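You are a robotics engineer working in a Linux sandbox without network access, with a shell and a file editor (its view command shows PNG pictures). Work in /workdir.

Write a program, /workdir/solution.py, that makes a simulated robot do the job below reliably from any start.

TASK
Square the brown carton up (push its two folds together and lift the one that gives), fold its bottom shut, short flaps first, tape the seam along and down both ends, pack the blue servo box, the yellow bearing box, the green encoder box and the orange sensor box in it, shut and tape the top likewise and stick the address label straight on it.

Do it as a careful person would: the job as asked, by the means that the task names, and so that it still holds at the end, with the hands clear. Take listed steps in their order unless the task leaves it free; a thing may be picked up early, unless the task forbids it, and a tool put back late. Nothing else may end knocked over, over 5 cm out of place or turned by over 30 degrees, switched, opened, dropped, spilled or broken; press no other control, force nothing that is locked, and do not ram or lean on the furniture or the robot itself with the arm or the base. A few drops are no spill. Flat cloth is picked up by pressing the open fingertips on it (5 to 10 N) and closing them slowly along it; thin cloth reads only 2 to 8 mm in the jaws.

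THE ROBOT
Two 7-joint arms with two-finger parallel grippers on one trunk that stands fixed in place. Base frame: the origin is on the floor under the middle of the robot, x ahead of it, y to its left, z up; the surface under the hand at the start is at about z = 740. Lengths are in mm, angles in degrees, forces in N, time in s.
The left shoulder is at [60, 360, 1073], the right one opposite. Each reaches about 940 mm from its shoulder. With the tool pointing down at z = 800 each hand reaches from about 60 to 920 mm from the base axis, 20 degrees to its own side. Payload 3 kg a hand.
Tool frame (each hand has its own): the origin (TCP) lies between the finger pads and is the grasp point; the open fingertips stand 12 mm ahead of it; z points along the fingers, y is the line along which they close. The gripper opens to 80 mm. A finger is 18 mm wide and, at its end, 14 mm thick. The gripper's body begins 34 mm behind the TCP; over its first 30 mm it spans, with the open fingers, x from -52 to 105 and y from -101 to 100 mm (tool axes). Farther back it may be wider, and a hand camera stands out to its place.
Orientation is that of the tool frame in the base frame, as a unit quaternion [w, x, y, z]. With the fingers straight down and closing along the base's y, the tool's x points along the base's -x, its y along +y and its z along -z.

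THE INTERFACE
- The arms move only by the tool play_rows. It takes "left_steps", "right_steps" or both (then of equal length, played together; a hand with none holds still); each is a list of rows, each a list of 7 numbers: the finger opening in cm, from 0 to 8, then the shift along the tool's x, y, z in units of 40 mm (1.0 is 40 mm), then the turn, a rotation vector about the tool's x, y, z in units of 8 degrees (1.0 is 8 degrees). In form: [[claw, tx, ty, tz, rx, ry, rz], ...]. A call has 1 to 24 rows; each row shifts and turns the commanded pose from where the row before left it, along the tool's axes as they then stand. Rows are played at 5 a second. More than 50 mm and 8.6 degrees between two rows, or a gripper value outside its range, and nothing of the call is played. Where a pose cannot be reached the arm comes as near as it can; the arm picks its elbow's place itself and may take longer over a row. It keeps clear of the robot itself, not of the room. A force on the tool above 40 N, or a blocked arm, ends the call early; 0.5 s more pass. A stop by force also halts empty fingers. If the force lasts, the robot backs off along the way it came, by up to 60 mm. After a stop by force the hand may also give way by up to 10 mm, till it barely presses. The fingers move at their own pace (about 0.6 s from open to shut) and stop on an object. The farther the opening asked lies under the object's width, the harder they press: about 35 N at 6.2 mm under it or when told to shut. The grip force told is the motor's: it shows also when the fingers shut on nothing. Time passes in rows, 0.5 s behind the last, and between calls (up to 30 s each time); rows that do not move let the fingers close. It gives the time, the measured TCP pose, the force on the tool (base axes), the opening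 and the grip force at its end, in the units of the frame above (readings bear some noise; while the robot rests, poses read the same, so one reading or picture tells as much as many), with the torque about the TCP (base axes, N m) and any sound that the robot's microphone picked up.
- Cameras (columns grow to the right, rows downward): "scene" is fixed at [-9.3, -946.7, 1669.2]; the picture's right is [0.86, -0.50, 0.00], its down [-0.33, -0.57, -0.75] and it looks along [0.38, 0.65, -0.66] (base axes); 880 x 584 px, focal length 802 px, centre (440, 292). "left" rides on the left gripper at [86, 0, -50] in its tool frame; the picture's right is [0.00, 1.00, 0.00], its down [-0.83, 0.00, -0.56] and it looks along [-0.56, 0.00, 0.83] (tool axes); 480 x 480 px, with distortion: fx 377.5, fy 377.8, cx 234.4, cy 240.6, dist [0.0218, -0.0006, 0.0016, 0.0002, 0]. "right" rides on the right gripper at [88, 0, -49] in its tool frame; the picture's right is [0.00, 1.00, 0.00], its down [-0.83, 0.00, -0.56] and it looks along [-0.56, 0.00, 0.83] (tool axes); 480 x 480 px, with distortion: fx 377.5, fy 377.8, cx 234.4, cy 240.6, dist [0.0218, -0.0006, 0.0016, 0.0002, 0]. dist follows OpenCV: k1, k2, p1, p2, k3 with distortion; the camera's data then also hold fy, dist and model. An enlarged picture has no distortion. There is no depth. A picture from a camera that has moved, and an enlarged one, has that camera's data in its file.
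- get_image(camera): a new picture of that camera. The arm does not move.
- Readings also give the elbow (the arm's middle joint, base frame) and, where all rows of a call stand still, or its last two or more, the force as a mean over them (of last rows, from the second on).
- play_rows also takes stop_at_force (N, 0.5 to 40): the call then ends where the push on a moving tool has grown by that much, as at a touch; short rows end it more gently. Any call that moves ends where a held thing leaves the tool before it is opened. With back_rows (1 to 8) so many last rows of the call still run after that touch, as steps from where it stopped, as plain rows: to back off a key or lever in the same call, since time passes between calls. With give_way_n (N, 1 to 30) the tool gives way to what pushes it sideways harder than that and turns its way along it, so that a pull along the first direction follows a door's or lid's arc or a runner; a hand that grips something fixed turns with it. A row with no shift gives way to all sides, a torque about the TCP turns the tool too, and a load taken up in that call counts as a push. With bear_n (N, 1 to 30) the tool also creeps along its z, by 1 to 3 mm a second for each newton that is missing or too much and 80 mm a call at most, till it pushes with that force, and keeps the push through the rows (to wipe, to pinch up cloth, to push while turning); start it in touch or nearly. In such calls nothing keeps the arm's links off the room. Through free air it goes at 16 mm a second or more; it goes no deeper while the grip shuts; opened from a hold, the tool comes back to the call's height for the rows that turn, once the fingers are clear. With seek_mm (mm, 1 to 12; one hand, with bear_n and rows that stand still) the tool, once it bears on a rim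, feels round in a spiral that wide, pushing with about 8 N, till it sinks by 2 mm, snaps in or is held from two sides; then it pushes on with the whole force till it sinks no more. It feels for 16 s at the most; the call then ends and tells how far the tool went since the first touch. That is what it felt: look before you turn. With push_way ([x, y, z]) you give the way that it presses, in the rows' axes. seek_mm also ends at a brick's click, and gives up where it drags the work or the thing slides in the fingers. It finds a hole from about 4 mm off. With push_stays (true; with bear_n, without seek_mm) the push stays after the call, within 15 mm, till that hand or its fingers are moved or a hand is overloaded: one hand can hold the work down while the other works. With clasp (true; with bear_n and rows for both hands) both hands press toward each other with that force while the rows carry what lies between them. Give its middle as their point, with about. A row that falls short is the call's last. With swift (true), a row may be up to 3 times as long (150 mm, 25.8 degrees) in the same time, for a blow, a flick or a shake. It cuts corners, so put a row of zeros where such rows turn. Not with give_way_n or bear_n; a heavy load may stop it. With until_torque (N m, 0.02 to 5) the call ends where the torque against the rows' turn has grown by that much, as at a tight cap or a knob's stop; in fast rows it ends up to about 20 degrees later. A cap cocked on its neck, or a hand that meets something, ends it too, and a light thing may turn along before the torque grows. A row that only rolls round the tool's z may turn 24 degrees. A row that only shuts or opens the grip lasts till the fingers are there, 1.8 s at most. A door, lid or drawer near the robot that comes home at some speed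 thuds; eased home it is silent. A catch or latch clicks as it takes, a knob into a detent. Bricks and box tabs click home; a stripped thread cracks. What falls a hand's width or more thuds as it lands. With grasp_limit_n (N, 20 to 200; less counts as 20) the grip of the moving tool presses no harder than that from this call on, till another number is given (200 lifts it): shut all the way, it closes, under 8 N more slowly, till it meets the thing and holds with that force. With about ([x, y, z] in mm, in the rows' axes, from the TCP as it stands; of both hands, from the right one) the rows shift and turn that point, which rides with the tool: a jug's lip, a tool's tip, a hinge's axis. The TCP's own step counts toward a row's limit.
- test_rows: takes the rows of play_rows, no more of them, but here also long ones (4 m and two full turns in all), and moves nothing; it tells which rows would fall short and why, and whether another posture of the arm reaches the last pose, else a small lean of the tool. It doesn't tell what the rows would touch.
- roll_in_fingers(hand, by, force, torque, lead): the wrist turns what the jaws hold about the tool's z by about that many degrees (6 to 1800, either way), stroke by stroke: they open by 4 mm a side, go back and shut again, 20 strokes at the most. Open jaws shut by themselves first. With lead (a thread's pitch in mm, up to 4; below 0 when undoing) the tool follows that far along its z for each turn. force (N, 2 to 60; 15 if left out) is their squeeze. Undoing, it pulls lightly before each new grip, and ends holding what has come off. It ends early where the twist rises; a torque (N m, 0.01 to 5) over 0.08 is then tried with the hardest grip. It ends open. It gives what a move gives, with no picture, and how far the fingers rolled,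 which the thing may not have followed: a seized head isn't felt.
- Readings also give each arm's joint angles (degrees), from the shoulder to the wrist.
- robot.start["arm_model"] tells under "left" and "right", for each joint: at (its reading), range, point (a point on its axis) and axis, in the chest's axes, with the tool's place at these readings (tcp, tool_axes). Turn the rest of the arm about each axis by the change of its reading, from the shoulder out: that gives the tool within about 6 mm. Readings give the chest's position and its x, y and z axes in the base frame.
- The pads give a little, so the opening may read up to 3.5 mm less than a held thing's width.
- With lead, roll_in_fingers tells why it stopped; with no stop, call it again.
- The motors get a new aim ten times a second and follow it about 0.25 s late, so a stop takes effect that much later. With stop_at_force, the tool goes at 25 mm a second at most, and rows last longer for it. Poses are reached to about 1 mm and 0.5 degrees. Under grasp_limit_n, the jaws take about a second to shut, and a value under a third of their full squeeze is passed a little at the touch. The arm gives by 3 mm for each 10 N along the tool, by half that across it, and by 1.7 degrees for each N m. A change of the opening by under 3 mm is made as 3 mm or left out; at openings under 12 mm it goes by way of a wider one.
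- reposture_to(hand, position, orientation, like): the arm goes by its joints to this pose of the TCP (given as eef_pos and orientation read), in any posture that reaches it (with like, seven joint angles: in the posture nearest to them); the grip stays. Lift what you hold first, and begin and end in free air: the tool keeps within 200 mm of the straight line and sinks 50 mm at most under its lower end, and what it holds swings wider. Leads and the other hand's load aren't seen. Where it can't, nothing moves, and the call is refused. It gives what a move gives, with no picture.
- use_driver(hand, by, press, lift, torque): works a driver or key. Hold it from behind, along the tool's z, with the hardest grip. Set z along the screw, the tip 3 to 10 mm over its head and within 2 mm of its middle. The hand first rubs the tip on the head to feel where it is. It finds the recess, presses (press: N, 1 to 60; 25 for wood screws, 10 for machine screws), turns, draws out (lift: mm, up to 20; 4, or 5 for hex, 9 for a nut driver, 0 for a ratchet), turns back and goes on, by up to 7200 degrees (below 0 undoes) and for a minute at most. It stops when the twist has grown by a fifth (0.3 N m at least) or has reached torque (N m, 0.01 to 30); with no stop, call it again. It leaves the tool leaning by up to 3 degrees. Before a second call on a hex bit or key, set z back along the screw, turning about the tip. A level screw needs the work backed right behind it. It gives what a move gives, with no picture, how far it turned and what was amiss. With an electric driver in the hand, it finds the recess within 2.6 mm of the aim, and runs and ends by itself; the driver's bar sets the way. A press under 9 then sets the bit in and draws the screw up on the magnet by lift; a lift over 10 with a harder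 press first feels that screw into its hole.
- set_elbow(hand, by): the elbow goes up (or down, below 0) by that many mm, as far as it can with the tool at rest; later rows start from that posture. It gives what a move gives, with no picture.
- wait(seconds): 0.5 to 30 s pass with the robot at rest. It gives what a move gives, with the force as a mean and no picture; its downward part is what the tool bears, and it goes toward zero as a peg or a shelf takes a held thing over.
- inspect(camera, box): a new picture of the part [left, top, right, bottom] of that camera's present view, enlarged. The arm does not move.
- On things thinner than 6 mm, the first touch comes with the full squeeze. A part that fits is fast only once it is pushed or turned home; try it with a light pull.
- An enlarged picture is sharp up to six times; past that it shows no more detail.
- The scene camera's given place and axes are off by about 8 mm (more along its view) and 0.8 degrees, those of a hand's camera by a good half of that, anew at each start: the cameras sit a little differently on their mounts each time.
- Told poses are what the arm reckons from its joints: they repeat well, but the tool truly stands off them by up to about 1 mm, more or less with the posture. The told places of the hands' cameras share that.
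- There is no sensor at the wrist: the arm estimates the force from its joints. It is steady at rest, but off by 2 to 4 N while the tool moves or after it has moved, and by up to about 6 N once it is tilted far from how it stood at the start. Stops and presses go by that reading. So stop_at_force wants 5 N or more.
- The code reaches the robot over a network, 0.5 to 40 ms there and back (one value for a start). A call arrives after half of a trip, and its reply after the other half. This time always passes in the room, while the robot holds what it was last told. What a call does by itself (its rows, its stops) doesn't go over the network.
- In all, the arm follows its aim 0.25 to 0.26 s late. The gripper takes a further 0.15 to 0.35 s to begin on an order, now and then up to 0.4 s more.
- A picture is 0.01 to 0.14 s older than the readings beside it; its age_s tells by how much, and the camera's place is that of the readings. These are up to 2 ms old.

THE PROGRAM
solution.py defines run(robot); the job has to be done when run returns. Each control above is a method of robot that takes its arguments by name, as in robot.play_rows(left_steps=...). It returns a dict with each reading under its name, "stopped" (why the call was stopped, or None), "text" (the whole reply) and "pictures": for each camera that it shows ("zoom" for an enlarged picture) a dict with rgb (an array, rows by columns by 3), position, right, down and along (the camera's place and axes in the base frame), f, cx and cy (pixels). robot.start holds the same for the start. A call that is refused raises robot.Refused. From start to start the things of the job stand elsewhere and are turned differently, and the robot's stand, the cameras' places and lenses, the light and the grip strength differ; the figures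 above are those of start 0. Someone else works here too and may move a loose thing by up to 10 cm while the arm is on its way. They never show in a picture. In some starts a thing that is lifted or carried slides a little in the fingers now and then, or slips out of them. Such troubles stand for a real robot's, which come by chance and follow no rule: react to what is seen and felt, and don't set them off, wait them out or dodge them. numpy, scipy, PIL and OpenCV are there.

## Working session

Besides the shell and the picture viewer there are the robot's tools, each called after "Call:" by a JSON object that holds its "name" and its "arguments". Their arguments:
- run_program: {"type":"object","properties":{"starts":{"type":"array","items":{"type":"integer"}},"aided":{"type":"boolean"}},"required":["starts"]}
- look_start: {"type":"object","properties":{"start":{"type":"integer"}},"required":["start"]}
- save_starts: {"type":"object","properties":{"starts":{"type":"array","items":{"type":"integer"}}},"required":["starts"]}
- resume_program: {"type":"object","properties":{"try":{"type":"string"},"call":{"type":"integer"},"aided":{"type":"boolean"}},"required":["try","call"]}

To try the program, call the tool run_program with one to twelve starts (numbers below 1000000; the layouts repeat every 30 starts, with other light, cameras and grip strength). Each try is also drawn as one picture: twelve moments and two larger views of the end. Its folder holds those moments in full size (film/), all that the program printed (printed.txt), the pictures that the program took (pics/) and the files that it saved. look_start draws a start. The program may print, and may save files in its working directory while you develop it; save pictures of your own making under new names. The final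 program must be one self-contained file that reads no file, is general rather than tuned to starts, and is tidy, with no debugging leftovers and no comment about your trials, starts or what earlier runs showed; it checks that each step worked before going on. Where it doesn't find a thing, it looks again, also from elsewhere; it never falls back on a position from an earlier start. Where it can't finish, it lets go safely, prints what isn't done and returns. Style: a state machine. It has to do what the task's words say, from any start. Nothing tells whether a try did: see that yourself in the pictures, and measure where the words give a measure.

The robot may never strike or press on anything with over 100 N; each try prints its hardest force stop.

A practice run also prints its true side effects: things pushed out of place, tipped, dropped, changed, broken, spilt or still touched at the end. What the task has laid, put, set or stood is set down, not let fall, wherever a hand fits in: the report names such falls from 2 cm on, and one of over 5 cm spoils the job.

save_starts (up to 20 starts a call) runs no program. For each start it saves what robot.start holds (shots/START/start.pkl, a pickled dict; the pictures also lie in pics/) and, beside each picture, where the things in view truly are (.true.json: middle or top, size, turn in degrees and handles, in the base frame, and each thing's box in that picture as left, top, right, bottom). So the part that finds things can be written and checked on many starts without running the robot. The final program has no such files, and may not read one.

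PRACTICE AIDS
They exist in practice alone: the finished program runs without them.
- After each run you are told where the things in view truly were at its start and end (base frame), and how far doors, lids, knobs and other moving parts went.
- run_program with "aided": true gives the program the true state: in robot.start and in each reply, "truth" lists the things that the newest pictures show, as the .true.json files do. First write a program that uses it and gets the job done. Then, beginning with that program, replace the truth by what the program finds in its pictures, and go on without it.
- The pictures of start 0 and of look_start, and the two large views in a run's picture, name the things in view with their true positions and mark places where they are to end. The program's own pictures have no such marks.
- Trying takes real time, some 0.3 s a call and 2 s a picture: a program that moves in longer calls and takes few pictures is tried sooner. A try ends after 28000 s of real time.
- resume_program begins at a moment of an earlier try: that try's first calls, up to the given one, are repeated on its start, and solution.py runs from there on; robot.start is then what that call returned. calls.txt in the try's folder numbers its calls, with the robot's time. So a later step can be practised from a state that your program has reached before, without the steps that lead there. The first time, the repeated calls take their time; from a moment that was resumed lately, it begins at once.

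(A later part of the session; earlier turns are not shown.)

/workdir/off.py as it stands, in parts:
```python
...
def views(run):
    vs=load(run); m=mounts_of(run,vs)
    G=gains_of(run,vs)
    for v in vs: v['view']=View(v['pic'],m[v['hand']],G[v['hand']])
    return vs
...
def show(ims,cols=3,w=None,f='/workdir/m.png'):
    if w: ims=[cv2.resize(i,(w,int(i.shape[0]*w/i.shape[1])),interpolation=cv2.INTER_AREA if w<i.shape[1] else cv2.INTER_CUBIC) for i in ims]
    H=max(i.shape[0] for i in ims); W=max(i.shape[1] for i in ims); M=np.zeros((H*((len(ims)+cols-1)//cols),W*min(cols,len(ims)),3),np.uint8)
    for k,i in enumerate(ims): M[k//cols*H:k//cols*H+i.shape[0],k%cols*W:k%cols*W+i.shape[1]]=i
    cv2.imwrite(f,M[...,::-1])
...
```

Call:
{"name": "run_program", "arguments": {"starts": [0,1,2,3,11,12,13,14,15,17,18,19], "aided": true}}

```text
start 0: the program ran to its end; ended at 1104 s after 520 calls; force stops 0; side effects: none; picture: runs/060_start0/film.png
truly, at the start (base frame, mm): blue servo box middle [451.0, 172.0, 769.0], turned -107.0 degrees; brown carton inside top [358.0, -162.0, 823.0], turned -86.0 degrees; yellow bearing box middle [423.0, 81.0, 763.0], turned -107.0 degrees; green encoder box middle [368.0, 197.0, 766.0], turned -107.0 degrees; orange sensor box middle [341.0, 106.0, 767.0], turned -107.0 degrees; address label middle [556.0, 138.0, 815.0], turned -76.0 degrees; label feeder middle [600.0, 149.0, 777.0], turned -76.0 degrees; picking board middle [391.0, 143.0, 744.0], turned -107.0 degrees; brown carton back top flap middle [506.0, -312.0, 751.0], turned to 0.0 degrees (shut 90.0, open 0.0); brown carton right top flap middle [504.0, -342.0, 745.0], turned to -0.0 degrees (shut 90.0, open 0.0); brown carton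 back wall middle [415.0, -318.0, 751.0], turned to 178.0 degrees (shut 90.0, open 0.0); brown carton right wall middle [417.0, -349.0, 745.0], turned to 2.0 degrees (shut 90.0, open 0.0); carton leaflet middle [782.0, -169.0, 873.0], turned -86.0 degrees; red tape gun middle [435.0, -515.0, 769.0], turned -2.0 degrees; brown carton front top flap middle [494.0, -152.0, 742.0], turned to 0.0 degrees (shut 90.0, open 0.0); brown carton left top flap middle [488.0, -122.0, 748.0], turned to 0.0 degrees (shut 90.0, open 0.0)
truly, at the end (base frame, mm): brown carton middle [413.0, -107.0, 792.0], turned 31.0 degrees; address label middle [486.0, -221.0, 845.0], turned -59.0 degrees; red tape gun middle [436.0, -516.0, 769.0], turned -2.0 degrees; green hose plug middle [406.0, 492.0, 756.0], turned 0.0 degrees; blue hose plug middle [365.0, 492.0, 756.0], turned 0.0 degrees; red hose plug middle [447.0, 492.0, 756.0], turned 0.0 degrees; yellow hose plug middle [324.0, 492.0, 756.0], turned 0.0 degrees; brown carton left top flap middle [396.0, -214.0, 839.0], turned to 90.0 degrees (shut 90.0, open 0.0); brown carton back top flap middle [478.0, -212.0, 843.0], turned to 90.1 degrees (shut 90.0, open 0.0); brown carton back wall middle [499.0, -247.0, 792.0], turned to 90.2 degrees (shut 90.0, open 0.0); brown carton left wall middle [361.0, -236.0, 792.0], turned to 89.8 degrees (shut 90.0, open 0.0)
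truly, parts that move: brown carton back top flap turns from 90 (shut) to 0 (open) degrees: 0 at the start, -94.2 to 90.3 on the way, 90.1 at the end; brown carton right top flap turns from 90 (shut) to 0 (open) degrees: -0 at the start, -0.5 to 148 on the way, 90 at the end; brown carton back wall turns from 90 (shut) to 0 (open) degrees: 178 at the start, 45 to 178 on the way, 90.2 at the end; brown carton right wall turns from 90 (shut) to 0 (open) degrees: 2 at the start, 2 to 135 on the way, 89.8 at the end; brown carton front top flap turns from 90 (shut) to 0 (open) degrees: 0 at the start, -93.7 to 90.3 on the way, 90.3 at the end; brown carton left top flap turns from 90 (shut) to 0 (open) degrees: 0 at the start, 0 to 148.9 on the way, 90 at the end; brown carton back bottom flap turns from 90 (shut) to 0 (open) degrees: 0 at the start, -0.2 to 90.3 on the way, 90 at the end; brown carton right bottom flap turns from 90 (shut) to 0 (open) degrees: -0 at the start, -0 to 141.5 on the way, 89.7 at the end
The carton is packed, taped and labelled.

start 1: the program ran to its end; ended at 809 s after 382 calls; force stops 0; side effects: none; picture: runs/060_start1/film.png
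truly, at the start (base frame, mm): blue servo box middle [455.0, 186.0, 769.0], turned -109.0 degrees; brown carton inside top [394.0, -100.0, 823.0], turned -112.0 degrees; yellow bearing box middle [424.0, 96.0, 763.0], turned -109.0 degrees; green encoder box middle [374.0, 214.0, 766.0], turned -109.0 degrees; orange sensor box middle [343.0, 124.0, 767.0], turned -109.0 degrees; address label middle [578.0, 95.0, 815.0], turned -78.0 degrees; carton leaflet middle [759.0, -204.0, 873.0], turned -88.0 degrees; brown carton back top flap middle [461.0, -299.0, 751.0], turned to 0.0 degrees (shut 90.0, open 0.0); label feeder middle [623.0, 104.0, 777.0], turned -78.0 degrees; brown carton right top flap middle [447.0, -326.0, 745.0], turned to -0.0 degrees (shut 90.0, open 0.0); brown carton front top flap middle [520.0, -151.0, 742.0], turned to 0.0 degrees (shut 90.0, open 0.0); brown carton left top flap middle [528.0, -121.0, 748.0], turned to 0.0 degrees (shut 90.0, open 0.0); brown carton back wall middle [377.0, -265.0, 751.0], turned to 178.0 degrees (shut 90.0, open 0.0); brown carton right wall middle [365.0, -294.0, 745.0], turned to 2.0 degrees (shut 90.0, open 0.0); brown carton left wall middle [447.0, -89.0, 748.0], turned to 2.0 degrees (shut 90.0, open 0.0); red tape gun middle [425.0, -512.0, 769.0], turned 3.0 degrees
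truly, at the end (base frame, mm): brown carton middle [418.0, -111.0, 871.0], turned -148.0 degrees; brown carton inside top [461.0, -181.0, 916.0], turned -148.0 degrees; orange sensor box middle [343.0, 124.0, 767.0], turned -109.0 degrees; red tape gun middle [429.0, -512.0, 769.0], turned 3.0 degrees; brown carton right bottom flap middle [400.0, -218.0, 918.0], turned to 90.0 degrees (shut 90.0, open 0.0); brown carton back bottom flap middle [482.0, -216.0, 922.0], turned to 90.1 degrees (shut 90.0, open 0.0); brown carton back wall middle [503.0, -251.0, 871.0], turned to 90.2 degrees (shut 90.0, open 0.0); yellow hose plug middle [324.0, 492.0, 756.0], turned 0.0 degrees; brown carton right wall middle [365.0, -240.0, 871.0], turned to 89.8 degrees (shut 90.0, open 0.0); brown carton front bottom flap middle [439.0, -146.0, 922.0], turned to 90.3 degrees (shut 90.0, open 0.0); brown carton left bottom flap middle [521.0, -144.0, 918.0], turned to 90.0 degrees (shut 90.0, open 0.0); brown carton back top flap middle [503.0, -250.0, 780.0], turned to 1.4 degrees (shut 90.0, open 0.0); brown carton right top flap middle [365.0, -240.0, 784.0], turned to -0.0 degrees (shut 90.0, open 0.0)
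truly, parts that move: brown carton back top flap turns from 90 (shut) to 0 (open) degrees: 0 at the start, -0.2 to 2.2 on the way, 1.4 at the end; brown carton right top flap turns from 90 (shut) to 0 (open) degrees: -0 at the start, -0 to -0 on the way, -0 at the end; brown carton front top flap turns from 90 (shut) to 0 (open) degrees: 0 at the start, -1.6 to 0.8 on the way, -0.4 at the end; brown carton left top flap turns from 90 (shut) to 0 (open) degrees: 0 at the start, 0 to 0 on the way, -0 at the end; brown carton back wall turns from 90 (shut) to 0 (open) degrees: 178 at the start, 45 to 178 on the way, 90.2 at the end; brown carton right wall turns from 90 (shut) to 0 (open) degrees: 2 at the start, 2 to 135 on the way, 89.8 at the end; brown carton left wall turns from 90 (shut) to 0 (open) degrees: 2 at the start, 2 to 135 on the way, 89.8 at the end; brown carton left bottom flap turns from 90 (shut) to 0 (open) degrees: 0 at the start, 0 to 140.1 on the way, 90 at the end
check_tape: the tape falls short
check_tape: the tape falls short
check_tape: the tape falls short
check_tape: the tape falls short
check_tape: the tape falls short
Gave up at 'take_gun'. Not done: shutting and taping the bottom, packing the green box, packing the blue box, packing the orange box, packing the yellow box, shutting and taping the top, the label.

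start 2: the program ran to its end; ended at 782 s after 371 calls; force stops 0; side effects: none; picture: runs/060_start2/film.png
truly, at the start (base frame, mm): blue servo box middle [434.0, 182.0, 769.0], turned -94.0 degrees; brown carton inside top [379.0, -100.0, 823.0], turned -102.0 degrees; yellow bearing box middle [427.0, 88.0, 763.0], turned -94.0 degrees; green encoder box middle [348.0, 189.0, 766.0], turned -94.0 degrees; orange sensor box middle [341.0, 94.0, 767.0], turned -94.0 degrees; address label middle [558.0, 108.0, 815.0], turned -100.0 degrees; label feeder middle [603.0, 100.0, 777.0], turned -100.0 degrees; picking board middle [383.0, 141.0, 744.0], turned -94.0 degrees; brown carton left top flap middle [514.0, -97.0, 748.0], turned to 0.0 degrees (shut 90.0, open 0.0); brown carton front top flap middle [512.0, -127.0, 742.0], turned to 0.0 degrees (shut 90.0, open 0.0); brown carton back top flap middle [480.0, -284.0, 751.0], turned to 0.0 degrees (shut 90.0, open 0.0); brown carton left wall middle [428.0, -79.0, 748.0], turned to 2.0 degrees (shut 90.0, open 0.0); brown carton back wall middle [390.0, -265.0, 751.0], turned to 178.0 degrees (shut 90.0, open 0.0); brown carton right top flap middle [470.0, -312.0, 745.0], turned to -0.0 degrees (shut 90.0, open 0.0); carton leaflet middle [753.0, -222.0, 873.0], turned -101.0 degrees; red hose plug middle [447.0, 492.0, 756.0], turned 0.0 degrees
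truly, at the end (base frame, mm): brown carton middle [409.0, -111.0, 871.0], turned -147.0 degrees; blue servo box middle [434.0, 182.0, 769.0], turned -94.0 degrees; brown carton inside top [453.0, -180.0, 916.0], turned -147.0 degrees; yellow bearing box middle [427.0, 88.0, 763.0], turned -94.0 degrees; green encoder box middle [348.0, 189.0, 766.0], turned -94.0 degrees; orange sensor box middle [341.0, 94.0, 767.0], turned -94.0 degrees; address label middle [558.0, 108.0, 815.0], turned -100.0 degrees; red tape gun middle [438.0, -548.0, 769.0], turned -13.0 degrees; brown carton right bottom flap middle [393.0, -218.0, 918.0], turned to 90.0 degrees (shut 90.0, open 0.0); green hose plug middle [406.0, 492.0, 756.0], turned 0.0 degrees; brown carton back bottom flap middle [475.0, -215.0, 922.0], turned to 90.1 degrees (shut 90.0, open 0.0); blue hose plug middle [365.0, 492.0, 756.0], turned 0.0 degrees; red hose plug middle [447.0, 492.0, 756.0], turned 0.0 degrees; brown carton back wall middle [497.0, -249.0, 871.0], turned to 90.1 degrees (shut 90.0, open 0.0); yellow hose plug middle [324.0, 492.0, 756.0], turned 0.0 degrees; brown carton right wall middle [359.0, -241.0, 871.0], turned to 89.9 degrees (shut 90.0, open 0.0)
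truly, parts that move: brown carton left top flap turns from 90 (shut) to 0 (open) degrees: 0 at the start, 0 to 0 on the way, -0 at the end; brown carton front top flap turns from 90 (shut) to 0 (open) degrees: 0 at the start, -1.2 to 0.9 on the way, -0.3 at the end; brown carton back top flap turns from 90 (shut) to 0 (open) degrees: 0 at the start, -0.1 to 2.6 on the way, 1.8 at the end; brown carton left wall turns from 90 (shut) to 0 (open) degrees: 2 at the start, 2 to 135 on the way, 89.9 at the end; brown carton back wall turns from 90 (shut) to 0 (open) degrees: 178 at the start, 45 to 178 on the way, 90.1 at the end; brown carton right top flap turns from 90 (shut) to 0 (open) degrees: -0 at the start, -0 to -0 on the way, -0 at the end; brown carton right wall turns from 90 (shut) to 0 (open) degrees: 2 at the start, 2 to 135 on the way, 89.9 at the end; brown carton left bottom flap turns from 90 (shut) to 0 (open) degrees: 0 at the start, 0 to 141.6 on the way, 90 at the end
check_tape: the tape falls short
check_tape: the tape falls short
check_tape: the tape falls short
check_tape: the tape falls short
check_tape: the tape falls short
Gave up at 'take_gun'. Not done: shutting and taping the bottom, packing the green box, packing the blue box, packing the orange box, packing the yellow box, shutting and taping the top, the label.

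start 3: the program ran to its end; ended at 1197 s after 574 calls; force stops 1, the hardest at 45 N; side effects: none; picture: runs/060_start3/film.png
truly, at the start (base frame, mm): blue servo box middle [427.0, 158.0, 769.0], turned -92.0 degrees; brown carton inside top [424.0, -148.0, 823.0], turned -76.0 degrees; yellow bearing box middle [423.0, 63.0, 763.0], turned -92.0 degrees; green encoder box middle [341.0, 162.0, 766.0], turned -92.0 degrees; orange sensor box middle [338.0, 67.0, 767.0], turned -92.0 degrees; address label middle [533.0, 117.0, 815.0], turned -97.0 degrees; brown carton back wall middle [506.0, -292.0, 751.0], turned to 178.0 degrees (shut 90.0, open 0.0); brown carton right wall middle [513.0, -322.0, 745.0], turned to 2.0 degrees (shut 90.0, open 0.0); brown carton back bottom flap middle [417.0, -315.0, 751.0], turned to 0.0 degrees (shut 90.0, open 0.0); brown carton back top flap middle [594.0, -270.0, 751.0], turned to 0.0 degrees (shut 90.0, open 0.0); brown carton right bottom flap middle [428.0, -343.0, 745.0], turned to -0.0 degrees (shut 90.0, open 0.0); brown carton right top flap middle [598.0, -301.0, 745.0], turned to -0.0 degrees (shut 90.0, open 0.0); label feeder middle [578.0, 112.0, 777.0], turned -97.0 degrees; brown carton left wall middle [460.0, -108.0, 748.0], turned to 2.0 degrees (shut 90.0, open 0.0); brown carton front bottom flap middle [378.0, -160.0, 742.0], turned to 0.0 degrees (shut 90.0, open 0.0); brown carton front top flap middle [556.0, -115.0, 742.0], turned to 0.0 degrees (shut 90.0, open 0.0)
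truly, at the end (base frame, mm): brown carton middle [422.0, -77.0, 792.0], turned 33.0 degrees; address label middle [533.0, 117.0, 815.0], turned -97.0 degrees; red tape gun middle [463.0, -550.0, 769.0], turned 2.0 degrees; brown carton right top flap middle [526.0, -108.0, 839.0], turned to 90.0 degrees (shut 90.0, open 0.0); brown carton front top flap middle [444.0, -111.0, 843.0], turned to 90.3 degrees (shut 90.0, open 0.0); brown carton right wall middle [560.0, -86.0, 792.0], turned to 89.8 degrees (shut 90.0, open 0.0); brown carton back top flap middle [489.0, -180.0, 843.0], turned to 90.1 degrees (shut 90.0, open 0.0); brown carton left top flap middle [406.0, -184.0, 839.0], turned to 90.0 degrees (shut 90.0, open 0.0); label feeder middle [578.0, 112.0, 777.0], turned -97.0 degrees; brown carton right bottom flap middle [526.0, -108.0, 745.0], turned to 89.7 degrees (shut 90.0, open 0.0); brown carton back wall middle [510.0, -215.0, 792.0], turned to 90.2 degrees (shut 90.0, open 0.0); brown carton left wall middle [372.0, -206.0, 792.0], turned to 89.8 degrees (shut 90.0, open 0.0); carton leaflet middle [780.0, -220.0, 873.0], turned -92.0 degrees; picking board middle [377.0, 115.0, 744.0], turned -92.0 degrees
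truly, parts that move: brown carton back wall turns from 90 (shut) to 0 (open) degrees: 178 at the start, 45 to 178 on the way, 90.2 at the end; brown carton right wall turns from 90 (shut) to 0 (open) degrees: 2 at the start, 2 to 135 on the way, 89.8 at the end; brown carton back bottom flap turns from 90 (shut) to 0 (open) degrees: 0 at the start, -0.2 to 90.3 on the way, 90 at the end; brown carton back top flap turns from 90 (shut) to 0 (open) degrees: 0 at the start, -94 to 90.3 on the way, 90.1 at the end; brown carton right bottom flap turns from 90 (shut) to 0 (open) degrees: -0 at the start, -0 to 143.6 on the way, 89.7 at the end; brown carton right top flap turns from 90 (shut) to 0 (open) degrees: -0 at the start, -0.6 to 144.1 on the way, 90 at the end; brown carton left wall turns from 90 (shut) to 0 (open) degrees: 2 at the start, 2 to 135 on the way, 89.8 at the end; brown carton front bottom flap turns from 90 (shut) to 0 (open) degrees: 0 at the start, 0 to 90.3 on the way, 90 at the end
take_gun: stopped in row 5 (right hand): the held thing left the tool; the commanded pose is now the measured one
stow_box: stopped in row 5 (right hand): the held thing left the tool; the commanded pose is now the measured one
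pick_box: it is no longer where it was seen
tape: stopped in row 5 (right hand): the force on the tool passed its limit at 45 N (the readings are from after the stop); the commanded pose is now the measured one
check_tape: the tape falls short
take_gun: stopped in row 7 (right hand): the held thing left the tool; the commanded pose is now the measured one

start 11: the program ran to its end; ended at 1165 s after 566 calls; force stops 1, the hardest at 40 N; side effects: none; picture: runs/060_start11/film.png
truly, at the start (base frame, mm): blue servo box middle [438.0, 195.0, 769.0], turned -99.0 degrees; brown carton inside top [338.0, -120.0, 823.0], turned -76.0 degrees; yellow bearing box middle [423.0, 102.0, 763.0], turned -99.0 degrees; green encoder box middle [353.0, 209.0, 766.0], turned -99.0 degrees; orange sensor box middle [338.0, 115.0, 767.0], turned -99.0 degrees; address label middle [572.0, 121.0, 815.0], turned -105.0 degrees; carton leaflet middle [771.0, -208.0, 873.0], turned -94.0 degrees; brown carton back top flap middle [508.0, -243.0, 751.0], turned to 0.0 degrees (shut 90.0, open 0.0); brown carton right top flap middle [511.0, -273.0, 745.0], turned to -0.0 degrees (shut 90.0, open 0.0); label feeder middle [616.0, 110.0, 777.0], turned -105.0 degrees; picking board middle [384.0, 159.0, 744.0], turned -99.0 degrees; brown carton back wall middle [419.0, -264.0, 751.0], turned to 178.0 degrees (shut 90.0, open 0.0); brown carton right wall middle [426.0, -294.0, 745.0], turned to 2.0 degrees (shut 90.0, open 0.0); brown carton front top flap middle [470.0, -87.0, 742.0], turned to 0.0 degrees (shut 90.0, open 0.0); brown carton left top flap middle [459.0, -59.0, 748.0], turned to 0.0 degrees (shut 90.0, open 0.0); brown carton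 left wall middle [374.0, -80.0, 748.0], turned to 2.0 degrees (shut 90.0, open 0.0)
truly, at the end (base frame, mm): brown carton middle [405.0, -112.0, 792.0], turned 32.0 degrees; address label middle [479.0, -226.0, 845.0], turned -58.0 degrees; brown carton back top flap middle [470.0, -216.0, 843.0], turned to 90.2 degrees (shut 90.0, open 0.0); brown carton back wall middle [492.0, -251.0, 792.0], turned to 90.2 degrees (shut 90.0, open 0.0); brown carton right top flap middle [509.0, -144.0, 839.0], turned to 90.0 degrees (shut 90.0, open 0.0); brown carton left top flap middle [388.0, -219.0, 839.0], turned to 90.0 degrees (shut 90.0, open 0.0); brown carton front top flap middle [427.0, -147.0, 843.0], turned to 90.3 degrees (shut 90.0, open 0.0); brown carton right wall middle [544.0, -123.0, 792.0], turned to 89.8 degrees (shut 90.0, open 0.0); brown carton left wall middle [354.0, -241.0, 792.0], turned to 89.8 degrees (shut 90.0, open 0.0); red tape gun middle [463.0, -497.0, 769.0], turned -5.0 degrees; carton leaflet middle [771.0, -208.0, 873.0], turned -94.0 degrees; picking board middle [384.0, 159.0, 744.0], turned -99.0 degrees; label feeder middle [616.0, 110.0, 777.0], turned -105.0 degrees
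truly, parts that move: brown carton back top flap turns from 90 (shut) to 0 (open) degrees: 0 at the start, -93.9 to 90.3 on the way, 90.2 at the end; brown carton right top flap turns from 90 (shut) to 0 (open) degrees: -0 at the start, -0.4 to 148.2 on the way, 90 at the end; brown carton back wall turns from 90 (shut) to 0 (open) degrees: 178 at the start, 45 to 178 on the way, 90.2 at the end; brown carton right wall turns from 90 (shut) to 0 (open) degrees: 2 at the start, 2 to 135 on the way, 89.8 at the end; brown carton front top flap turns from 90 (shut) to 0 (open) degrees: 0 at the start, -93.9 to 90.3 on the way, 90.3 at the end; brown carton left top flap turns from 90 (shut) to 0 (open) degrees: 0 at the start, 0 to 143.5 on the way, 90 at the end; brown carton left wall turns from 90 (shut) to 0 (open) degrees: 2 at the start, 2 to 135 on the way, 89.8 at the end; brown carton right bottom flap turns from 90 (shut) to 0 (open) degrees: -0 at the start, -0 to 143 on the way, 89.7 at the end
take_gun: it is no longer where it was seen
take_gun: it is no longer where it was seen
take_gun: it is no longer where it was seen
stick_label: stopped in row 4 (right hand): the force on the tool passed its limit at 40 N (the readings are from after the stop); the commanded pose is now the measured one
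The carton is packed, taped and labelled.

start 12: the program ran to its end; ended at 783 s after 382 calls; force stops 0; side effects: none; picture: runs/060_start12/film.png
truly, at the start (base frame, mm): blue servo box middle [423.0, 156.0, 769.0], turned -87.0 degrees; brown carton inside top [389.0, -130.0, 823.0], turned -109.0 degrees; yellow bearing box middle [427.0, 61.0, 763.0], turned -87.0 degrees; green encoder box middle [337.0, 152.0, 766.0], turned -87.0 degrees; orange sensor box middle [341.0, 57.0, 767.0], turned -87.0 degrees; address label middle [540.0, 128.0, 815.0], turned -80.0 degrees; label feeder middle [585.0, 136.0, 777.0], turned -80.0 degrees; carton leaflet middle [741.0, -187.0, 873.0], turned -88.0 degrees; picking board middle [377.0, 108.0, 744.0], turned -87.0 degrees; brown carton back top flap middle [466.0, -325.0, 751.0], turned to 0.0 degrees (shut 90.0, open 0.0); brown carton front top flap middle [518.0, -174.0, 742.0], turned to 0.0 degrees (shut 90.0, open 0.0); brown carton left top flap middle [524.0, -144.0, 748.0], turned to 0.0 degrees (shut 90.0, open 0.0); brown carton right top flap middle [453.0, -352.0, 745.0], turned to -0.0 degrees (shut 90.0, open 0.0); brown carton back wall middle [380.0, -295.0, 751.0], turned to 178.0 degrees (shut 90.0, open 0.0); brown carton left wall middle [441.0, -116.0, 748.0], turned to 2.0 degrees (shut 90.0, open 0.0); brown carton right wall middle [370.0, -324.0, 745.0], turned to 2.0 degrees (shut 90.0, open 0.0)
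truly, at the end (base frame, mm): brown carton middle [417.0, -109.0, 871.0], turned -149.0 degrees; blue servo box middle [423.0, 156.0, 769.0], turned -87.0 degrees; brown carton inside top [459.0, -179.0, 916.0], turned -149.0 degrees; yellow bearing box middle [404.0, 80.0, 763.0], turned -85.0 degrees; green encoder box middle [337.0, 152.0, 766.0], turned -87.0 degrees; orange sensor box middle [341.0, 57.0, 767.0], turned -87.0 degrees; address label middle [540.0, 128.0, 815.0], turned -80.0 degrees; red tape gun middle [447.0, -519.0, 769.0], turned 1.0 degrees; green hose plug middle [406.0, 492.0, 756.0], turned 0.0 degrees; brown carton right bottom flap middle [399.0, -216.0, 918.0], turned to 89.9 degrees (shut 90.0, open 0.0); brown carton back bottom flap middle [481.0, -214.0, 922.0], turned to 89.6 degrees (shut 90.0, open 0.0); blue hose plug middle [365.0, 492.0, 756.0], turned 0.0 degrees; red hose plug middle [447.0, 492.0, 756.0], turned 0.0 degrees; yellow hose plug middle [324.0, 492.0, 756.0], turned 0.0 degrees; brown carton back wall middle [502.0, -249.0, 871.0], turned to 90.2 degrees (shut 90.0, open 0.0); brown carton right wall middle [364.0, -237.0, 871.0], turned to 89.8 degrees (shut 90.0, open 0.0)
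truly, parts that move: brown carton back top flap turns from 90 (shut) to 0 (open) degrees: 0 at the start, 0 to 2.1 on the way, 1.3 at the end; brown carton front top flap turns from 90 (shut) to 0 (open) degrees: 0 at the start, -1.2 to 1 on the way, 0.5 at the end; brown carton left top flap turns from 90 (shut) to 0 (open) degrees: 0 at the start, 0 to 0 on the way, -0 at the end; brown carton right top flap turns from 90 (shut) to 0 (open) degrees: -0 at the start, -0 to -0 on the way, 0 at the end; brown carton back wall turns from 90 (shut) to 0 (open) degrees: 178 at the start, 45 to 178 on the way, 90.2 at the end; brown carton left wall turns from 90 (shut) to 0 (open) degrees: 2 at the start, 2 to 135 on the way, 89.8 at the end; brown carton right wall turns from 90 (shut) to 0 (open) degrees: 2 at the start, 2 to 135 on the way, 89.8 at the end; brown carton left bottom flap turns from 90 (shut) to 0 (open) degrees: 0 at the start, 0 to 141.9 on the way, 89.9 at the end
check_tape: the tape falls short
check_tape: the tape falls short
check_tape: the tape falls short
check_tape: the tape falls short
check_tape: the tape falls short
Gave up at 'take_gun'. Not done: shutting and taping the bottom, packing the green box, packing the blue box, packing the orange box, packing the yellow box, shutting and taping the top, the label.

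start 13: the program ran to its end; ended at 1104 s after 520 calls; force stops 1, the hardest at 40 N; side effects: none; picture: runs/060_start13/film.png
truly, at the start (base frame, mm): brown carton middle [396.0, -96.0, 742.0], turned -82.0 degrees; blue servo box middle [438.0, 183.0, 769.0], turned -97.0 degrees; brown carton inside top [352.0, -102.0, 823.0], turned -82.0 degrees; yellow bearing box middle [427.0, 89.0, 763.0], turned -97.0 degrees; green encoder box middle [353.0, 193.0, 766.0], turned -97.0 degrees; orange sensor box middle [342.0, 99.0, 767.0], turned -97.0 degrees; address label middle [545.0, 112.0, 815.0], turned -73.0 degrees; brown carton back top flap middle [507.0, -242.0, 751.0], turned to 0.0 degrees (shut 90.0, open 0.0); carton leaflet middle [725.0, -206.0, 873.0], turned -74.0 degrees; brown carton back wall middle [417.0, -254.0, 751.0], turned to 178.0 degrees (shut 90.0, open 0.0); label feeder middle [589.0, 125.0, 777.0], turned -73.0 degrees; brown carton front top flap middle [486.0, -84.0, 742.0], turned to 0.0 degrees (shut 90.0, open 0.0); brown carton left top flap middle [479.0, -54.0, 748.0], turned to 0.0 degrees (shut 90.0, open 0.0); brown carton back bottom flap middle [326.0, -266.0, 751.0], turned to 0.0 degrees (shut 90.0, open 0.0); brown carton left wall middle [392.0, -66.0, 748.0], turned to 2.0 degrees (shut 90.0, open 0.0); picking board middle [385.0, 144.0, 744.0], turned -97.0 degrees
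truly, at the end (base frame, mm): brown carton middle [412.0, -111.0, 792.0], turned 31.0 degrees; address label middle [483.0, -226.0, 845.0], turned -59.0 degrees; red tape gun middle [425.0, -535.0, 769.0], turned 0.0 degrees; brown carton left top flap middle [394.0, -217.0, 839.0], turned to 90.0 degrees (shut 90.0, open 0.0); brown carton back top flap middle [477.0, -215.0, 843.0], turned to 90.0 degrees (shut 90.0, open 0.0); brown carton back wall middle [498.0, -250.0, 792.0], turned to 90.2 degrees (shut 90.0, open 0.0); brown carton left wall middle [360.0, -239.0, 792.0], turned to 89.8 degrees (shut 90.0, open 0.0)
truly, parts that move: brown carton back top flap turns from 90 (shut) to 0 (open) degrees: 0 at the start, -94.3 to 90.3 on the way, 90 at the end; brown carton back wall turns from 90 (shut) to 0 (open) degrees: 178 at the start, 45 to 178 on the way, 90.2 at the end; brown carton front top flap turns from 90 (shut) to 0 (open) degrees: 0 at the start, -93.7 to 90.3 on the way, 90.3 at the end; brown carton left top flap turns from 90 (shut) to 0 (open) degrees: 0 at the start, 0 to 145.7 on the way, 90 at the end; brown carton back bottom flap turns from 90 (shut) to 0 (open) degrees: 0 at the start, -0.3 to 90.3 on the way, 90 at the end; brown carton left wall turns from 90 (shut) to 0 (open) degrees: 2 at the start, 2 to 135 on the way, 89.8 at the end; brown carton left bottom flap turns from 90 (shut) to 0 (open) degrees: 0 at the start, 0 to 140.4 on the way, 89.7 at the end; brown carton front bottom flap turns from 90 (shut) to 0 (open) degrees: 0 at the start, 0 to 90.3 on the way, 90 at the end
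The carton is packed, taped and labelled.

start 14: the program ran to its end; ended at 289 s after 155 calls; force stops 5, the hardest at 48 N; side effects: sp carton back bottom is still touched; sp carton front bottom is still touched; picture: runs/060_start14/film.png
truly, at the start (base frame, mm): blue servo box middle [449.0, 181.0, 769.0], turned -95.0 degrees; brown carton inside top [422.0, -86.0, 823.0], turned -104.0 degrees; yellow bearing box middle [441.0, 86.0, 763.0], turned -95.0 degrees; green encoder box middle [363.0, 188.0, 766.0], turned -95.0 degrees; orange sensor box middle [355.0, 93.0, 767.0], turned -95.0 degrees; address label middle [574.0, 120.0, 815.0], turned -78.0 degrees; label feeder middle [619.0, 130.0, 777.0], turned -78.0 degrees; brown carton left top flap middle [558.0, -88.0, 748.0], turned to 0.0 degrees (shut 90.0, open 0.0); brown carton front top flap middle [554.0, -118.0, 742.0], turned to 0.0 degrees (shut 90.0, open 0.0); brown carton left wall middle [473.0, -67.0, 748.0], turned to 2.0 degrees (shut 90.0, open 0.0); brown carton back top flap middle [517.0, -274.0, 751.0], turned to 0.0 degrees (shut 90.0, open 0.0); picking board middle [397.0, 140.0, 744.0], turned -95.0 degrees; brown carton back wall middle [428.0, -252.0, 751.0], turned to 178.0 degrees (shut 90.0, open 0.0); carton leaflet middle [758.0, -180.0, 873.0], turned -88.0 degrees; brown carton right top flap middle [506.0, -302.0, 745.0], turned to -0.0 degrees (shut 90.0, open 0.0); brown carton right wall middle [421.0, -282.0, 745.0], turned to 2.0 degrees (shut 90.0, open 0.0)
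truly, at the end (base frame, mm): brown carton middle [414.0, -93.0, 871.0], turned -152.0 degrees; yellow bearing box middle [441.0, 86.0, 763.0], turned -95.0 degrees; green encoder box middle [363.0, 188.0, 766.0], turned -95.0 degrees; orange sensor box middle [355.0, 93.0, 767.0], turned -95.0 degrees; address label middle [574.0, 120.0, 815.0], turned -78.0 degrees; brown carton front bottom flap middle [423.0, -110.0, 958.0], turned to 28.5 degrees (shut 90.0, open 0.0); brown carton back bottom flap middle [481.0, -221.0, 958.0], turned to 28.2 degrees (shut 90.0, open 0.0); brown carton back wall middle [490.0, -238.0, 872.0], turned to 90.1 degrees (shut 90.0, open 0.0); brown carton left bottom flap middle [515.0, -132.0, 922.0], turned to 84.5 degrees (shut 90.0, open 0.0); brown carton right bottom flap middle [389.0, -198.0, 921.0], turned to 85.9 degrees (shut 90.0, open 0.0); brown carton right wall middle [353.0, -217.0, 872.0], turned to 89.9 degrees (shut 90.0, open 0.0); brown carton left wall middle [551.0, -114.0, 872.0], turned to 89.9 degrees (shut 90.0, open 0.0); brown carton front top flap middle [414.0, -93.0, 780.0], turned to -0.3 degrees (shut 90.0, open 0.0); brown carton back top flap middle [489.0, -237.0, 780.0], turned to 1.4 degrees (shut 90.0, open 0.0); brown carton right top flap middle [353.0, -217.0, 784.0], turned to -0.0 degrees (shut 90.0, open 0.0); brown carton left top flap middle [551.0, -114.0, 784.0], turned to -0.0 degrees (shut 90.0, open 0.0)
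truly, parts that move: brown carton left top flap turns from 90 (shut) to 0 (open) degrees: 0 at the start, 0 to 0 on the way, -0 at the end; brown carton front top flap turns from 90 (shut) to 0 (open) degrees: 0 at the start, -0.8 to 1.8 on the way, -0.3 at the end; brown carton left wall turns from 90 (shut) to 0 (open) degrees: 2 at the start, 2 to 135 on the way, 89.9 at the end; brown carton back top flap turns from 90 (shut) to 0 (open) degrees: 0 at the start, -0.4 to 1.6 on the way, 1.4 at the end; brown carton back wall turns from 90 (shut) to 0 (open) degrees: 178 at the start, 45 to 178 on the way, 90.1 at the end; brown carton right top flap turns from 90 (shut) to 0 (open) degrees: -0 at the start, -0 to -0 on the way, -0 at the end; brown carton right wall turns from 90 (shut) to 0 (open) degrees: 2 at the start, 2 to 135 on the way, 89.9 at the end; brown carton left bottom flap turns from 90 (shut) to 0 (open) degrees: 0 at the start, 0 to 139.4 on the way, 84.5 at the end
fold_long_flaps: stopped in row 9 (left hand): the force on the tool passed its limit at 48 N (the readings are from after the stop); the commanded pose is now the measured one
fold_long_flaps: stopped in row 8 (left hand): the force on the tool passed its limit at 45 N (the readings are from after the stop); the commanded pose is now the measured one
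fold_long_flaps: stopped in row 8 (left hand): the force on the tool passed its limit at 40 N (the readings are from after the stop); the commanded pose is now the measured one
fold_long_flaps: stopped in row 8 (left hand): the force on the tool passed its limit at 46 N (the readings are from after the stop); the commanded pose is now the measured one
fold_long_flaps: stopped in row 8 (left hand): the force on the tool passed its limit at 41 N (the readings are from after the stop); the commanded pose is now the measured one

start 15: the program ran to its end; ended at 643 s after 295 calls; force stops 0; side effects: sp encoder is still touched; picture: runs/060_start15/film.png
truly, at the start (base frame, mm): blue servo box middle [444.0, 180.0, 769.0], turned -89.0 degrees; brown carton inside top [385.0, -119.0, 823.0], turned -90.0 degrees; yellow bearing box middle [444.0, 85.0, 763.0], turned -89.0 degrees; green encoder box middle [358.0, 179.0, 766.0], turned -89.0 degrees; orange sensor box middle [358.0, 84.0, 767.0], turned -89.0 degrees; address label middle [539.0, 134.0, 815.0], turned -79.0 degrees; label feeder middle [584.0, 143.0, 777.0], turned -79.0 degrees; brown carton back top flap middle [521.0, -279.0, 751.0], turned to 0.0 degrees (shut 90.0, open 0.0); brown carton back wall middle [429.0, -279.0, 751.0], turned to 178.0 degrees (shut 90.0, open 0.0); brown carton right top flap middle [517.0, -309.0, 745.0], turned to -0.0 degrees (shut 90.0, open 0.0); brown carton right wall middle [429.0, -309.0, 745.0], turned to 2.0 degrees (shut 90.0, open 0.0); brown carton front top flap middle [521.0, -119.0, 742.0], turned to 0.0 degrees (shut 90.0, open 0.0); brown carton left top flap middle [517.0, -89.0, 748.0], turned to 0.0 degrees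 (shut 90.0, open 0.0); brown carton left wall middle [430.0, -89.0, 748.0], turned to 2.0 degrees (shut 90.0, open 0.0); carton leaflet middle [743.0, -173.0, 873.0], turned -73.0 degrees; brown carton back bottom flap middle [338.0, -279.0, 751.0], turned to 0.0 degrees (shut 90.0, open 0.0)
truly, at the end (base frame, mm): brown carton middle [441.0, -124.0, 792.0], turned -1.0 degrees; blue servo box middle [437.0, -247.0, 767.0], turned 179.0 degrees; yellow bearing box middle [444.0, 85.0, 763.0], turned -89.0 degrees; green encoder box middle [381.0, 165.0, 952.0], turned -86.0 degrees; orange sensor box middle [358.0, 84.0, 767.0], turned -89.0 degrees; address label middle [539.0, 134.0, 815.0], turned -79.0 degrees; picking board middle [396.0, 135.0, 744.0], turned -89.0 degrees; label feeder middle [584.0, 143.0, 777.0], turned -79.0 degrees; brown carton front top flap middle [441.0, -91.0, 868.0], turned to -52.7 degrees (shut 90.0, open 0.0); green hose plug middle [406.0, 492.0, 756.0], turned 0.0 degrees; blue hose plug middle [365.0, 492.0, 756.0], turned 0.0 degrees; red hose plug middle [447.0, 492.0, 756.0], turned 0.0 degrees; yellow hose plug middle [324.0, 492.0, 756.0], turned 0.0 degrees; brown carton left top flap middle [328.0, -204.0, 880.0], turned to 0.0 degrees (shut 90.0, open 0.0); brown carton front bottom flap middle [440.0, -164.0, 742.0], turned to 90.2 degrees (shut 90.0, open 0.0); brown carton left wall middle [328.0, -204.0, 792.0], turned to 89.9 degrees (shut 90.0, open 0.0)
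truly, parts that move: brown carton back top flap turns from 90 (shut) to 0 (open) degrees: 0 at the start, -94.2 to 1.1 on the way, -52.9 at the end; brown carton back wall turns from 90 (shut) to 0 (open) degrees: 178 at the start, 45 to 178 on the way, 90.1 at the end; brown carton right top flap turns from 90 (shut) to 0 (open) degrees: -0 at the start, -0 to 0.3 on the way, 0.3 at the end; brown carton right wall turns from 90 (shut) to 0 (open) degrees: 2 at the start, 2 to 135 on the way, 89.9 at the end; brown carton front top flap turns from 90 (shut) to 0 (open) degrees: 0 at the start, -93.6 to 0.9 on the way, -52.7 at the end; brown carton left top flap turns from 90 (shut) to 0 (open) degrees: 0 at the start, 0 to 0 on the way, 0 at the end; brown carton left wall turns from 90 (shut) to 0 (open) degrees: 2 at the start, 2 to 135 on the way, 89.9 at the end; brown carton back bottom flap turns from 90 (shut) to 0 (open) degrees: 0 at the start, -0.1 to 90.3 on the way, 90 at the end
pick_box: it is no longer where it was seen
pick_box: right hand out of reach, approached as far as the arm can: row 5 (row 5: the arm would meet the other arm; short by 24.0 mm and 0.0 degrees)
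recover: right hand out of reach, approached as far as the arm can: row 2 (row 2: the arm would meet the other arm; short by 13.0 mm and 0.0 degrees)
recover: right hand out of reach, approached as far as the arm can: row 2 (row 2: the arm would meet the other arm; short by 13.0 mm and 0.0 degrees)
recover: right hand out of reach, approached as far as the arm can: row 2 (row 2: the arm would meet the other arm; short by 13.0 mm and 0.0 degrees)

start 17: the program ran to its end; ended at 340 s after 178 calls; force stops 0; side effects: none; picture: runs/060_start17/film.png
truly, at the start (base frame, mm): blue servo box middle [438.0, 165.0, 769.0], turned -103.0 degrees; brown carton inside top [360.0, -139.0, 823.0], turned -88.0 degrees; yellow bearing box middle [417.0, 72.0, 763.0], turned -103.0 degrees; green encoder box middle [354.0, 184.0, 766.0], turned -103.0 degrees; orange sensor box middle [333.0, 91.0, 767.0], turned -103.0 degrees; address label middle [568.0, 89.0, 815.0], turned -83.0 degrees; label feeder middle [613.0, 95.0, 777.0], turned -83.0 degrees; brown carton back top flap middle [502.0, -294.0, 751.0], turned to 0.0 degrees (shut 90.0, open 0.0); brown carton back wall middle [411.0, -297.0, 751.0], turned to 178.0 degrees (shut 90.0, open 0.0); brown carton right top flap middle [499.0, -324.0, 745.0], turned to -0.0 degrees (shut 90.0, open 0.0); brown carton right wall middle [412.0, -327.0, 745.0], turned to 2.0 degrees (shut 90.0, open 0.0); brown carton front top flap middle [496.0, -134.0, 742.0], turned to 0.0 degrees (shut 90.0, open 0.0); brown carton left top flap middle [491.0, -104.0, 748.0], turned to 0.0 degrees (shut 90.0, open 0.0); brown carton left wall middle [404.0, -107.0, 748.0], turned to 2.0 degrees (shut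 90.0, open 0.0); brown carton back bottom flap middle [319.0, -300.0, 751.0], turned to 0.0 degrees (shut 90.0, open 0.0); brown carton right bottom flap middle [324.0, -330.0, 745.0], turned to -0.0 degrees (shut 90.0, open 0.0)
truly, at the end (base frame, mm): brown carton middle [414.0, -109.0, 871.0], turned -148.0 degrees; red tape gun middle [434.0, -544.0, 769.0], turned 17.0 degrees; brown carton front bottom flap middle [431.0, -137.0, 947.0], turned to 51.7 degrees (shut 90.0, open 0.0); brown carton left bottom flap middle [517.0, -142.0, 920.0], turned to 87.4 degrees (shut 90.0, open 0.0); brown carton right top flap middle [362.0, -238.0, 784.0], turned to -0.0 degrees (shut 90.0, open 0.0); brown carton back wall middle [500.0, -249.0, 871.0], turned to 90.3 degrees (shut 90.0, open 0.0); brown carton right wall middle [362.0, -238.0, 871.0], turned to 89.7 degrees (shut 90.0, open 0.0); brown carton back bottom flap middle [483.0, -222.0, 947.0], turned to 51.8 degrees (shut 90.0, open 0.0); brown carton right bottom flap middle [397.0, -217.0, 920.0], turned to 87.4 degrees (shut 90.0, open 0.0); brown carton left wall middle [552.0, -120.0, 871.0], turned to 89.7 degrees (shut 90.0, open 0.0); brown carton front top flap middle [414.0, -110.0, 780.0], turned to 0.4 degrees (shut 90.0, open 0.0)
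truly, parts that move: brown carton back top flap turns from 90 (shut) to 0 (open) degrees: 0 at the start, -0.1 to 0.3 on the way, 0.3 at the end; brown carton back wall turns from 90 (shut) to 0 (open) degrees: 178 at the start, 45 to 178 on the way, 90.3 at the end; brown carton right top flap turns from 90 (shut) to 0 (open) degrees: -0 at the start, -0 to -0 on the way, -0 at the end; brown carton right wall turns from 90 (shut) to 0 (open) degrees: 2 at the start, 2 to 135 on the way, 89.7 at the end; brown carton front top flap turns from 90 (shut) to 0 (open) degrees: 0 at the start, 0 to 0.6 on the way, 0.4 at the end; brown carton left top flap turns from 90 (shut) to 0 (open) degrees: 0 at the start, 0 to 0 on the way, -0 at the end; brown carton left wall turns from 90 (shut) to 0 (open) degrees: 2 at the start, 2 to 135 on the way, 89.7 at the end; brown carton back bottom flap turns from 90 (shut) to 0 (open) degrees: 0 at the start, -0.1 to 90.3 on the way, 51.8 at the end
take_gun: it is no longer where it was seen
take_gun: it is no longer where it was seen
take_gun: it is no longer where it was seen
take_gun: it is no longer where it was seen
take_gun: it is no longer where it was seen

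start 18: the program ran to its end; ended at 825 s after 394 calls; force stops 0; side effects: none; picture: runs/060_start18/film.png
truly, at the start (base frame, mm): blue servo box middle [425.0, 162.0, 769.0], turned -83.0 degrees; brown carton inside top [413.0, -123.0, 823.0], turned -103.0 degrees; yellow bearing box middle [437.0, 68.0, 763.0], turned -83.0 degrees; green encoder box middle [339.0, 151.0, 766.0], turned -83.0 degrees; orange sensor box middle [351.0, 57.0, 767.0], turned -83.0 degrees; address label middle [558.0, 111.0, 815.0], turned -59.0 degrees; carton leaflet middle [732.0, -191.0, 873.0], turned -84.0 degrees; label feeder middle [597.0, 134.0, 777.0], turned -59.0 degrees; brown carton front top flap middle [546.0, -154.0, 742.0], turned to 0.0 degrees (shut 90.0, open 0.0); brown carton back top flap middle [509.0, -310.0, 751.0], turned to 0.0 degrees (shut 90.0, open 0.0); brown carton left top flap middle [549.0, -124.0, 748.0], turned to 0.0 degrees (shut 90.0, open 0.0); brown carton right top flap middle [499.0, -338.0, 745.0], turned to -0.0 degrees (shut 90.0, open 0.0); brown carton left wall middle [464.0, -104.0, 748.0], turned to 2.0 degrees (shut 90.0, open 0.0); brown carton back wall middle [420.0, -289.0, 751.0], turned to 178.0 degrees (shut 90.0, open 0.0); brown carton right wall middle [413.0, -319.0, 745.0], turned to 2.0 degrees (shut 90.0, open 0.0); brown carton left bottom flap middle [378.0, -84.0, 748.0], turned to 0.0 degrees (shut 90.0, open 0.0)
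truly, at the end (base frame, mm): brown carton middle [415.0, -112.0, 871.0], turned -148.0 degrees; blue servo box middle [425.0, 162.0, 769.0], turned -83.0 degrees; brown carton inside top [459.0, -181.0, 916.0], turned -148.0 degrees; yellow bearing box middle [410.0, 82.0, 763.0], turned -82.0 degrees; green encoder box middle [339.0, 151.0, 766.0], turned -83.0 degrees; orange sensor box middle [351.0, 57.0, 767.0], turned -83.0 degrees; red tape gun middle [464.0, -529.0, 769.0], turned 13.0 degrees; brown carton right bottom flap middle [398.0, -219.0, 918.0], turned to 90.0 degrees (shut 90.0, open 0.0); brown carton back bottom flap middle [480.0, -217.0, 922.0], turned to 90.0 degrees (shut 90.0, open 0.0); brown carton back wall middle [502.0, -251.0, 871.0], turned to 90.2 degrees (shut 90.0, open 0.0); brown carton right wall middle [364.0, -241.0, 871.0], turned to 89.8 degrees (shut 90.0, open 0.0); brown carton front bottom flap middle [437.0, -146.0, 922.0], turned to 90.3 degrees (shut 90.0, open 0.0); brown carton left bottom flap middle [519.0, -144.0, 918.0], turned to 90.0 degrees (shut 90.0, open 0.0); brown carton back top flap middle [501.0, -250.0, 780.0], turned to 1.9 degrees (shut 90.0, open 0.0); brown carton right top flap middle [363.0, -240.0, 784.0], turned to -0.0 degrees (shut 90.0, open 0.0)
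truly, parts that move: brown carton front top flap turns from 90 (shut) to 0 (open) degrees: 0 at the start, -1.3 to 1.3 on the way, -0.4 at the end; brown carton back top flap turns from 90 (shut) to 0 (open) degrees: 0 at the start, 0 to 2.4 on the way, 1.9 at the end; brown carton left top flap turns from 90 (shut) to 0 (open) degrees: 0 at the start, 0 to 0 on the way, -0 at the end; brown carton right top flap turns from 90 (shut) to 0 (open) degrees: -0 at the start, -0 to -0 on the way, -0 at the end; brown carton left wall turns from 90 (shut) to 0 (open) degrees: 2 at the start, 2 to 135 on the way, 89.8 at the end; brown carton back wall turns from 90 (shut) to 0 (open) degrees: 178 at the start, 45 to 178 on the way, 90.2 at the end; brown carton right wall turns from 90 (shut) to 0 (open) degrees: 2 at the start, 2 to 135 on the way, 89.8 at the end; brown carton left bottom flap turns from 90 (shut) to 0 (open) degrees: 0 at the start, 0 to 139.9 on the way, 90 at the end
check_tape: the tape falls short
check_tape: the tape falls short
check_tape: the tape falls short
check_tape: the tape falls short
check_tape: the tape falls short
Gave up at 'take_gun'. Not done: shutting and taping the bottom, packing the green box, packing the blue box, packing the orange box, packing the yellow box, shutting and taping the top, the label.

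start 19: the program ran to its end; ended at 782 s after 370 calls; force stops 0; side effects: none; picture: runs/060_start19/film.png
truly, at the start (base frame, mm): brown carton middle [380.0, -169.0, 742.0], turned -79.0 degrees; blue servo box middle [452.0, 161.0, 769.0], turned -107.0 degrees; brown carton inside top [336.0, -177.0, 823.0], turned -79.0 degrees; yellow bearing box middle [425.0, 70.0, 763.0], turned -107.0 degrees; green encoder box middle [370.0, 185.0, 766.0], turned -107.0 degrees; orange sensor box middle [343.0, 94.0, 767.0], turned -107.0 degrees; address label middle [583.0, 136.0, 815.0], turned -98.0 degrees; brown carton back top flap middle [500.0, -308.0, 751.0], turned to 0.0 degrees (shut 90.0, open 0.0); brown carton back wall middle [411.0, -326.0, 751.0], turned to 178.0 degrees (shut 90.0, open 0.0); brown carton front top flap middle [469.0, -151.0, 742.0], turned to 0.0 degrees (shut 90.0, open 0.0); brown carton left top flap middle [460.0, -122.0, 748.0], turned to 0.0 degrees (shut 90.0, open 0.0); label feeder middle [628.0, 130.0, 777.0], turned -98.0 degrees; brown carton left wall middle [374.0, -139.0, 748.0], turned to 2.0 degrees (shut 90.0, open 0.0); brown carton back bottom flap middle [321.0, -343.0, 751.0], turned to 0.0 degrees (shut 90.0, open 0.0); brown carton front bottom flap middle [290.0, -187.0, 742.0], turned to 0.0 degrees (shut 90.0, open 0.0); brown carton left bottom flap middle [288.0, -156.0, 748.0], turned to 0.0 degrees (shut 90.0, open 0.0)
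truly, at the end (base frame, mm): brown carton middle [416.0, -111.0, 871.0], turned -149.0 degrees; blue servo box middle [452.0, 161.0, 769.0], turned -107.0 degrees; brown carton inside top [459.0, -181.0, 916.0], turned -149.0 degrees; yellow bearing box middle [425.0, 70.0, 763.0], turned -107.0 degrees; green encoder box middle [370.0, 185.0, 766.0], turned -107.0 degrees; orange sensor box middle [343.0, 94.0, 767.0], turned -107.0 degrees; address label middle [583.0, 136.0, 815.0], turned -98.0 degrees; red tape gun middle [454.0, -515.0, 769.0], turned -7.0 degrees; brown carton right bottom flap middle [398.0, -218.0, 918.0], turned to 90.0 degrees (shut 90.0, open 0.0); brown carton back bottom flap middle [480.0, -216.0, 922.0], turned to 90.0 degrees (shut 90.0, open 0.0); brown carton back wall middle [502.0, -251.0, 871.0], turned to 90.2 degrees (shut 90.0, open 0.0); brown carton right wall middle [364.0, -240.0, 871.0], turned to 89.8 degrees (shut 90.0, open 0.0); brown carton front bottom flap middle [438.0, -146.0, 922.0], turned to 90.3 degrees (shut 90.0, open 0.0); brown carton left bottom flap middle [520.0, -144.0, 918.0], turned to 90.0 degrees (shut 90.0, open 0.0); brown carton back top flap middle [501.0, -250.0, 780.0], turned to 1.7 degrees (shut 90.0, open 0.0); brown carton right top flap middle [364.0, -239.0, 784.0], turned to -0.0 degrees (shut 90.0, open 0.0)
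truly, parts that move: brown carton back top flap turns from 90 (shut) to 0 (open) degrees: 0 at the start, -0.1 to 3 on the way, 1.7 at the end; brown carton back wall turns from 90 (shut) to 0 (open) degrees: 178 at the start, 45 to 178 on the way, 90.2 at the end; brown carton front top flap turns from 90 (shut) to 0 (open) degrees: 0 at the start, -1.7 to 1.3 on the way, -0.5 at the end; brown carton left top flap turns from 90 (shut) to 0 (open) degrees: 0 at the start, 0 to 0 on the way, -0 at the end; brown carton left wall turns from 90 (shut) to 0 (open) degrees: 2 at the start, 2 to 135 on the way, 89.8 at the end; brown carton back bottom flap turns from 90 (shut) to 0 (open) degrees: 0 at the start, 0 to 90.3 on the way, 90 at the end; brown carton front bottom flap turns from 90 (shut) to 0 (open) degrees: 0 at the start, 0 to 90.3 on the way, 90.3 at the end; brown carton left bottom flap turns from 90 (shut) to 0 (open) degrees: 0 at the start, 0 to 141.8 on the way, 90 at the end
check_tape: the tape falls short
check_tape: the tape falls short
check_tape: the tape falls short
check_tape: the tape falls short
check_tape: the tape falls short
Gave up at 'take_gun'. Not done: shutting and taping the bottom, packing the green box, packing the blue box, packing the orange box, packing the yellow box, shutting and taping the top, the label.
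```

```bash
cd /workdir
for s in 1 2 12 18 19 0 13; do echo s$s $(grep -m1 "take_gun.*Gr" runs/060_start$s/log.txt | grep -o "gf [0-9.]*") $(grep "^  TAPE" runs/060_start$s/log.txt | head -8 | awk '{printf $3" "}'); done
cat > t4.py <<'EOF'
from off import *
ims=[]
for run in sys.argv[1:]:
    vs=[v for v in views(run) if v['tag']=='check_tape'][:2]
    for v in vs: ims.append(np.ascontiguousarray(np.rot90(v['view'].rgb,2))[110:])
show(ims,4,330)
EOF
python3 t4.py 060_start1/ 060_start2 060_start12 060_start18 2>&1 | tail -3
```

```text
s1 gf 23.8 ###############....## ######## ##################### ###..... ###############....## ######## ##################### ##......
s2 gf 22.6 ##################### ######## ##################### ........ #################.### ######## ##################### ........
s12 gf 25.0 #..........#####...## ######## #..........########## ######## #..........#####...## ######## #..........########## ########
s18 gf 22.3 ##################### .....### ##################### ###..... ##################### ......## ##################### ##......
s19 gf 20.6 ################...## ......## ##################### ###..... ################...## ######## ##################### ###.....
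s0 gf 35.4 ################...## ######## ##################### ######## #################..## ######## ##################### ########
s13 gf 40.2 ##################### ######## ##################### ######## ##################### ######## ##################### ########
  File "<string>", line 340, in mount_errors
  File "<string>", line 335, in misses
ValueError: need at least one array to concatenate
```

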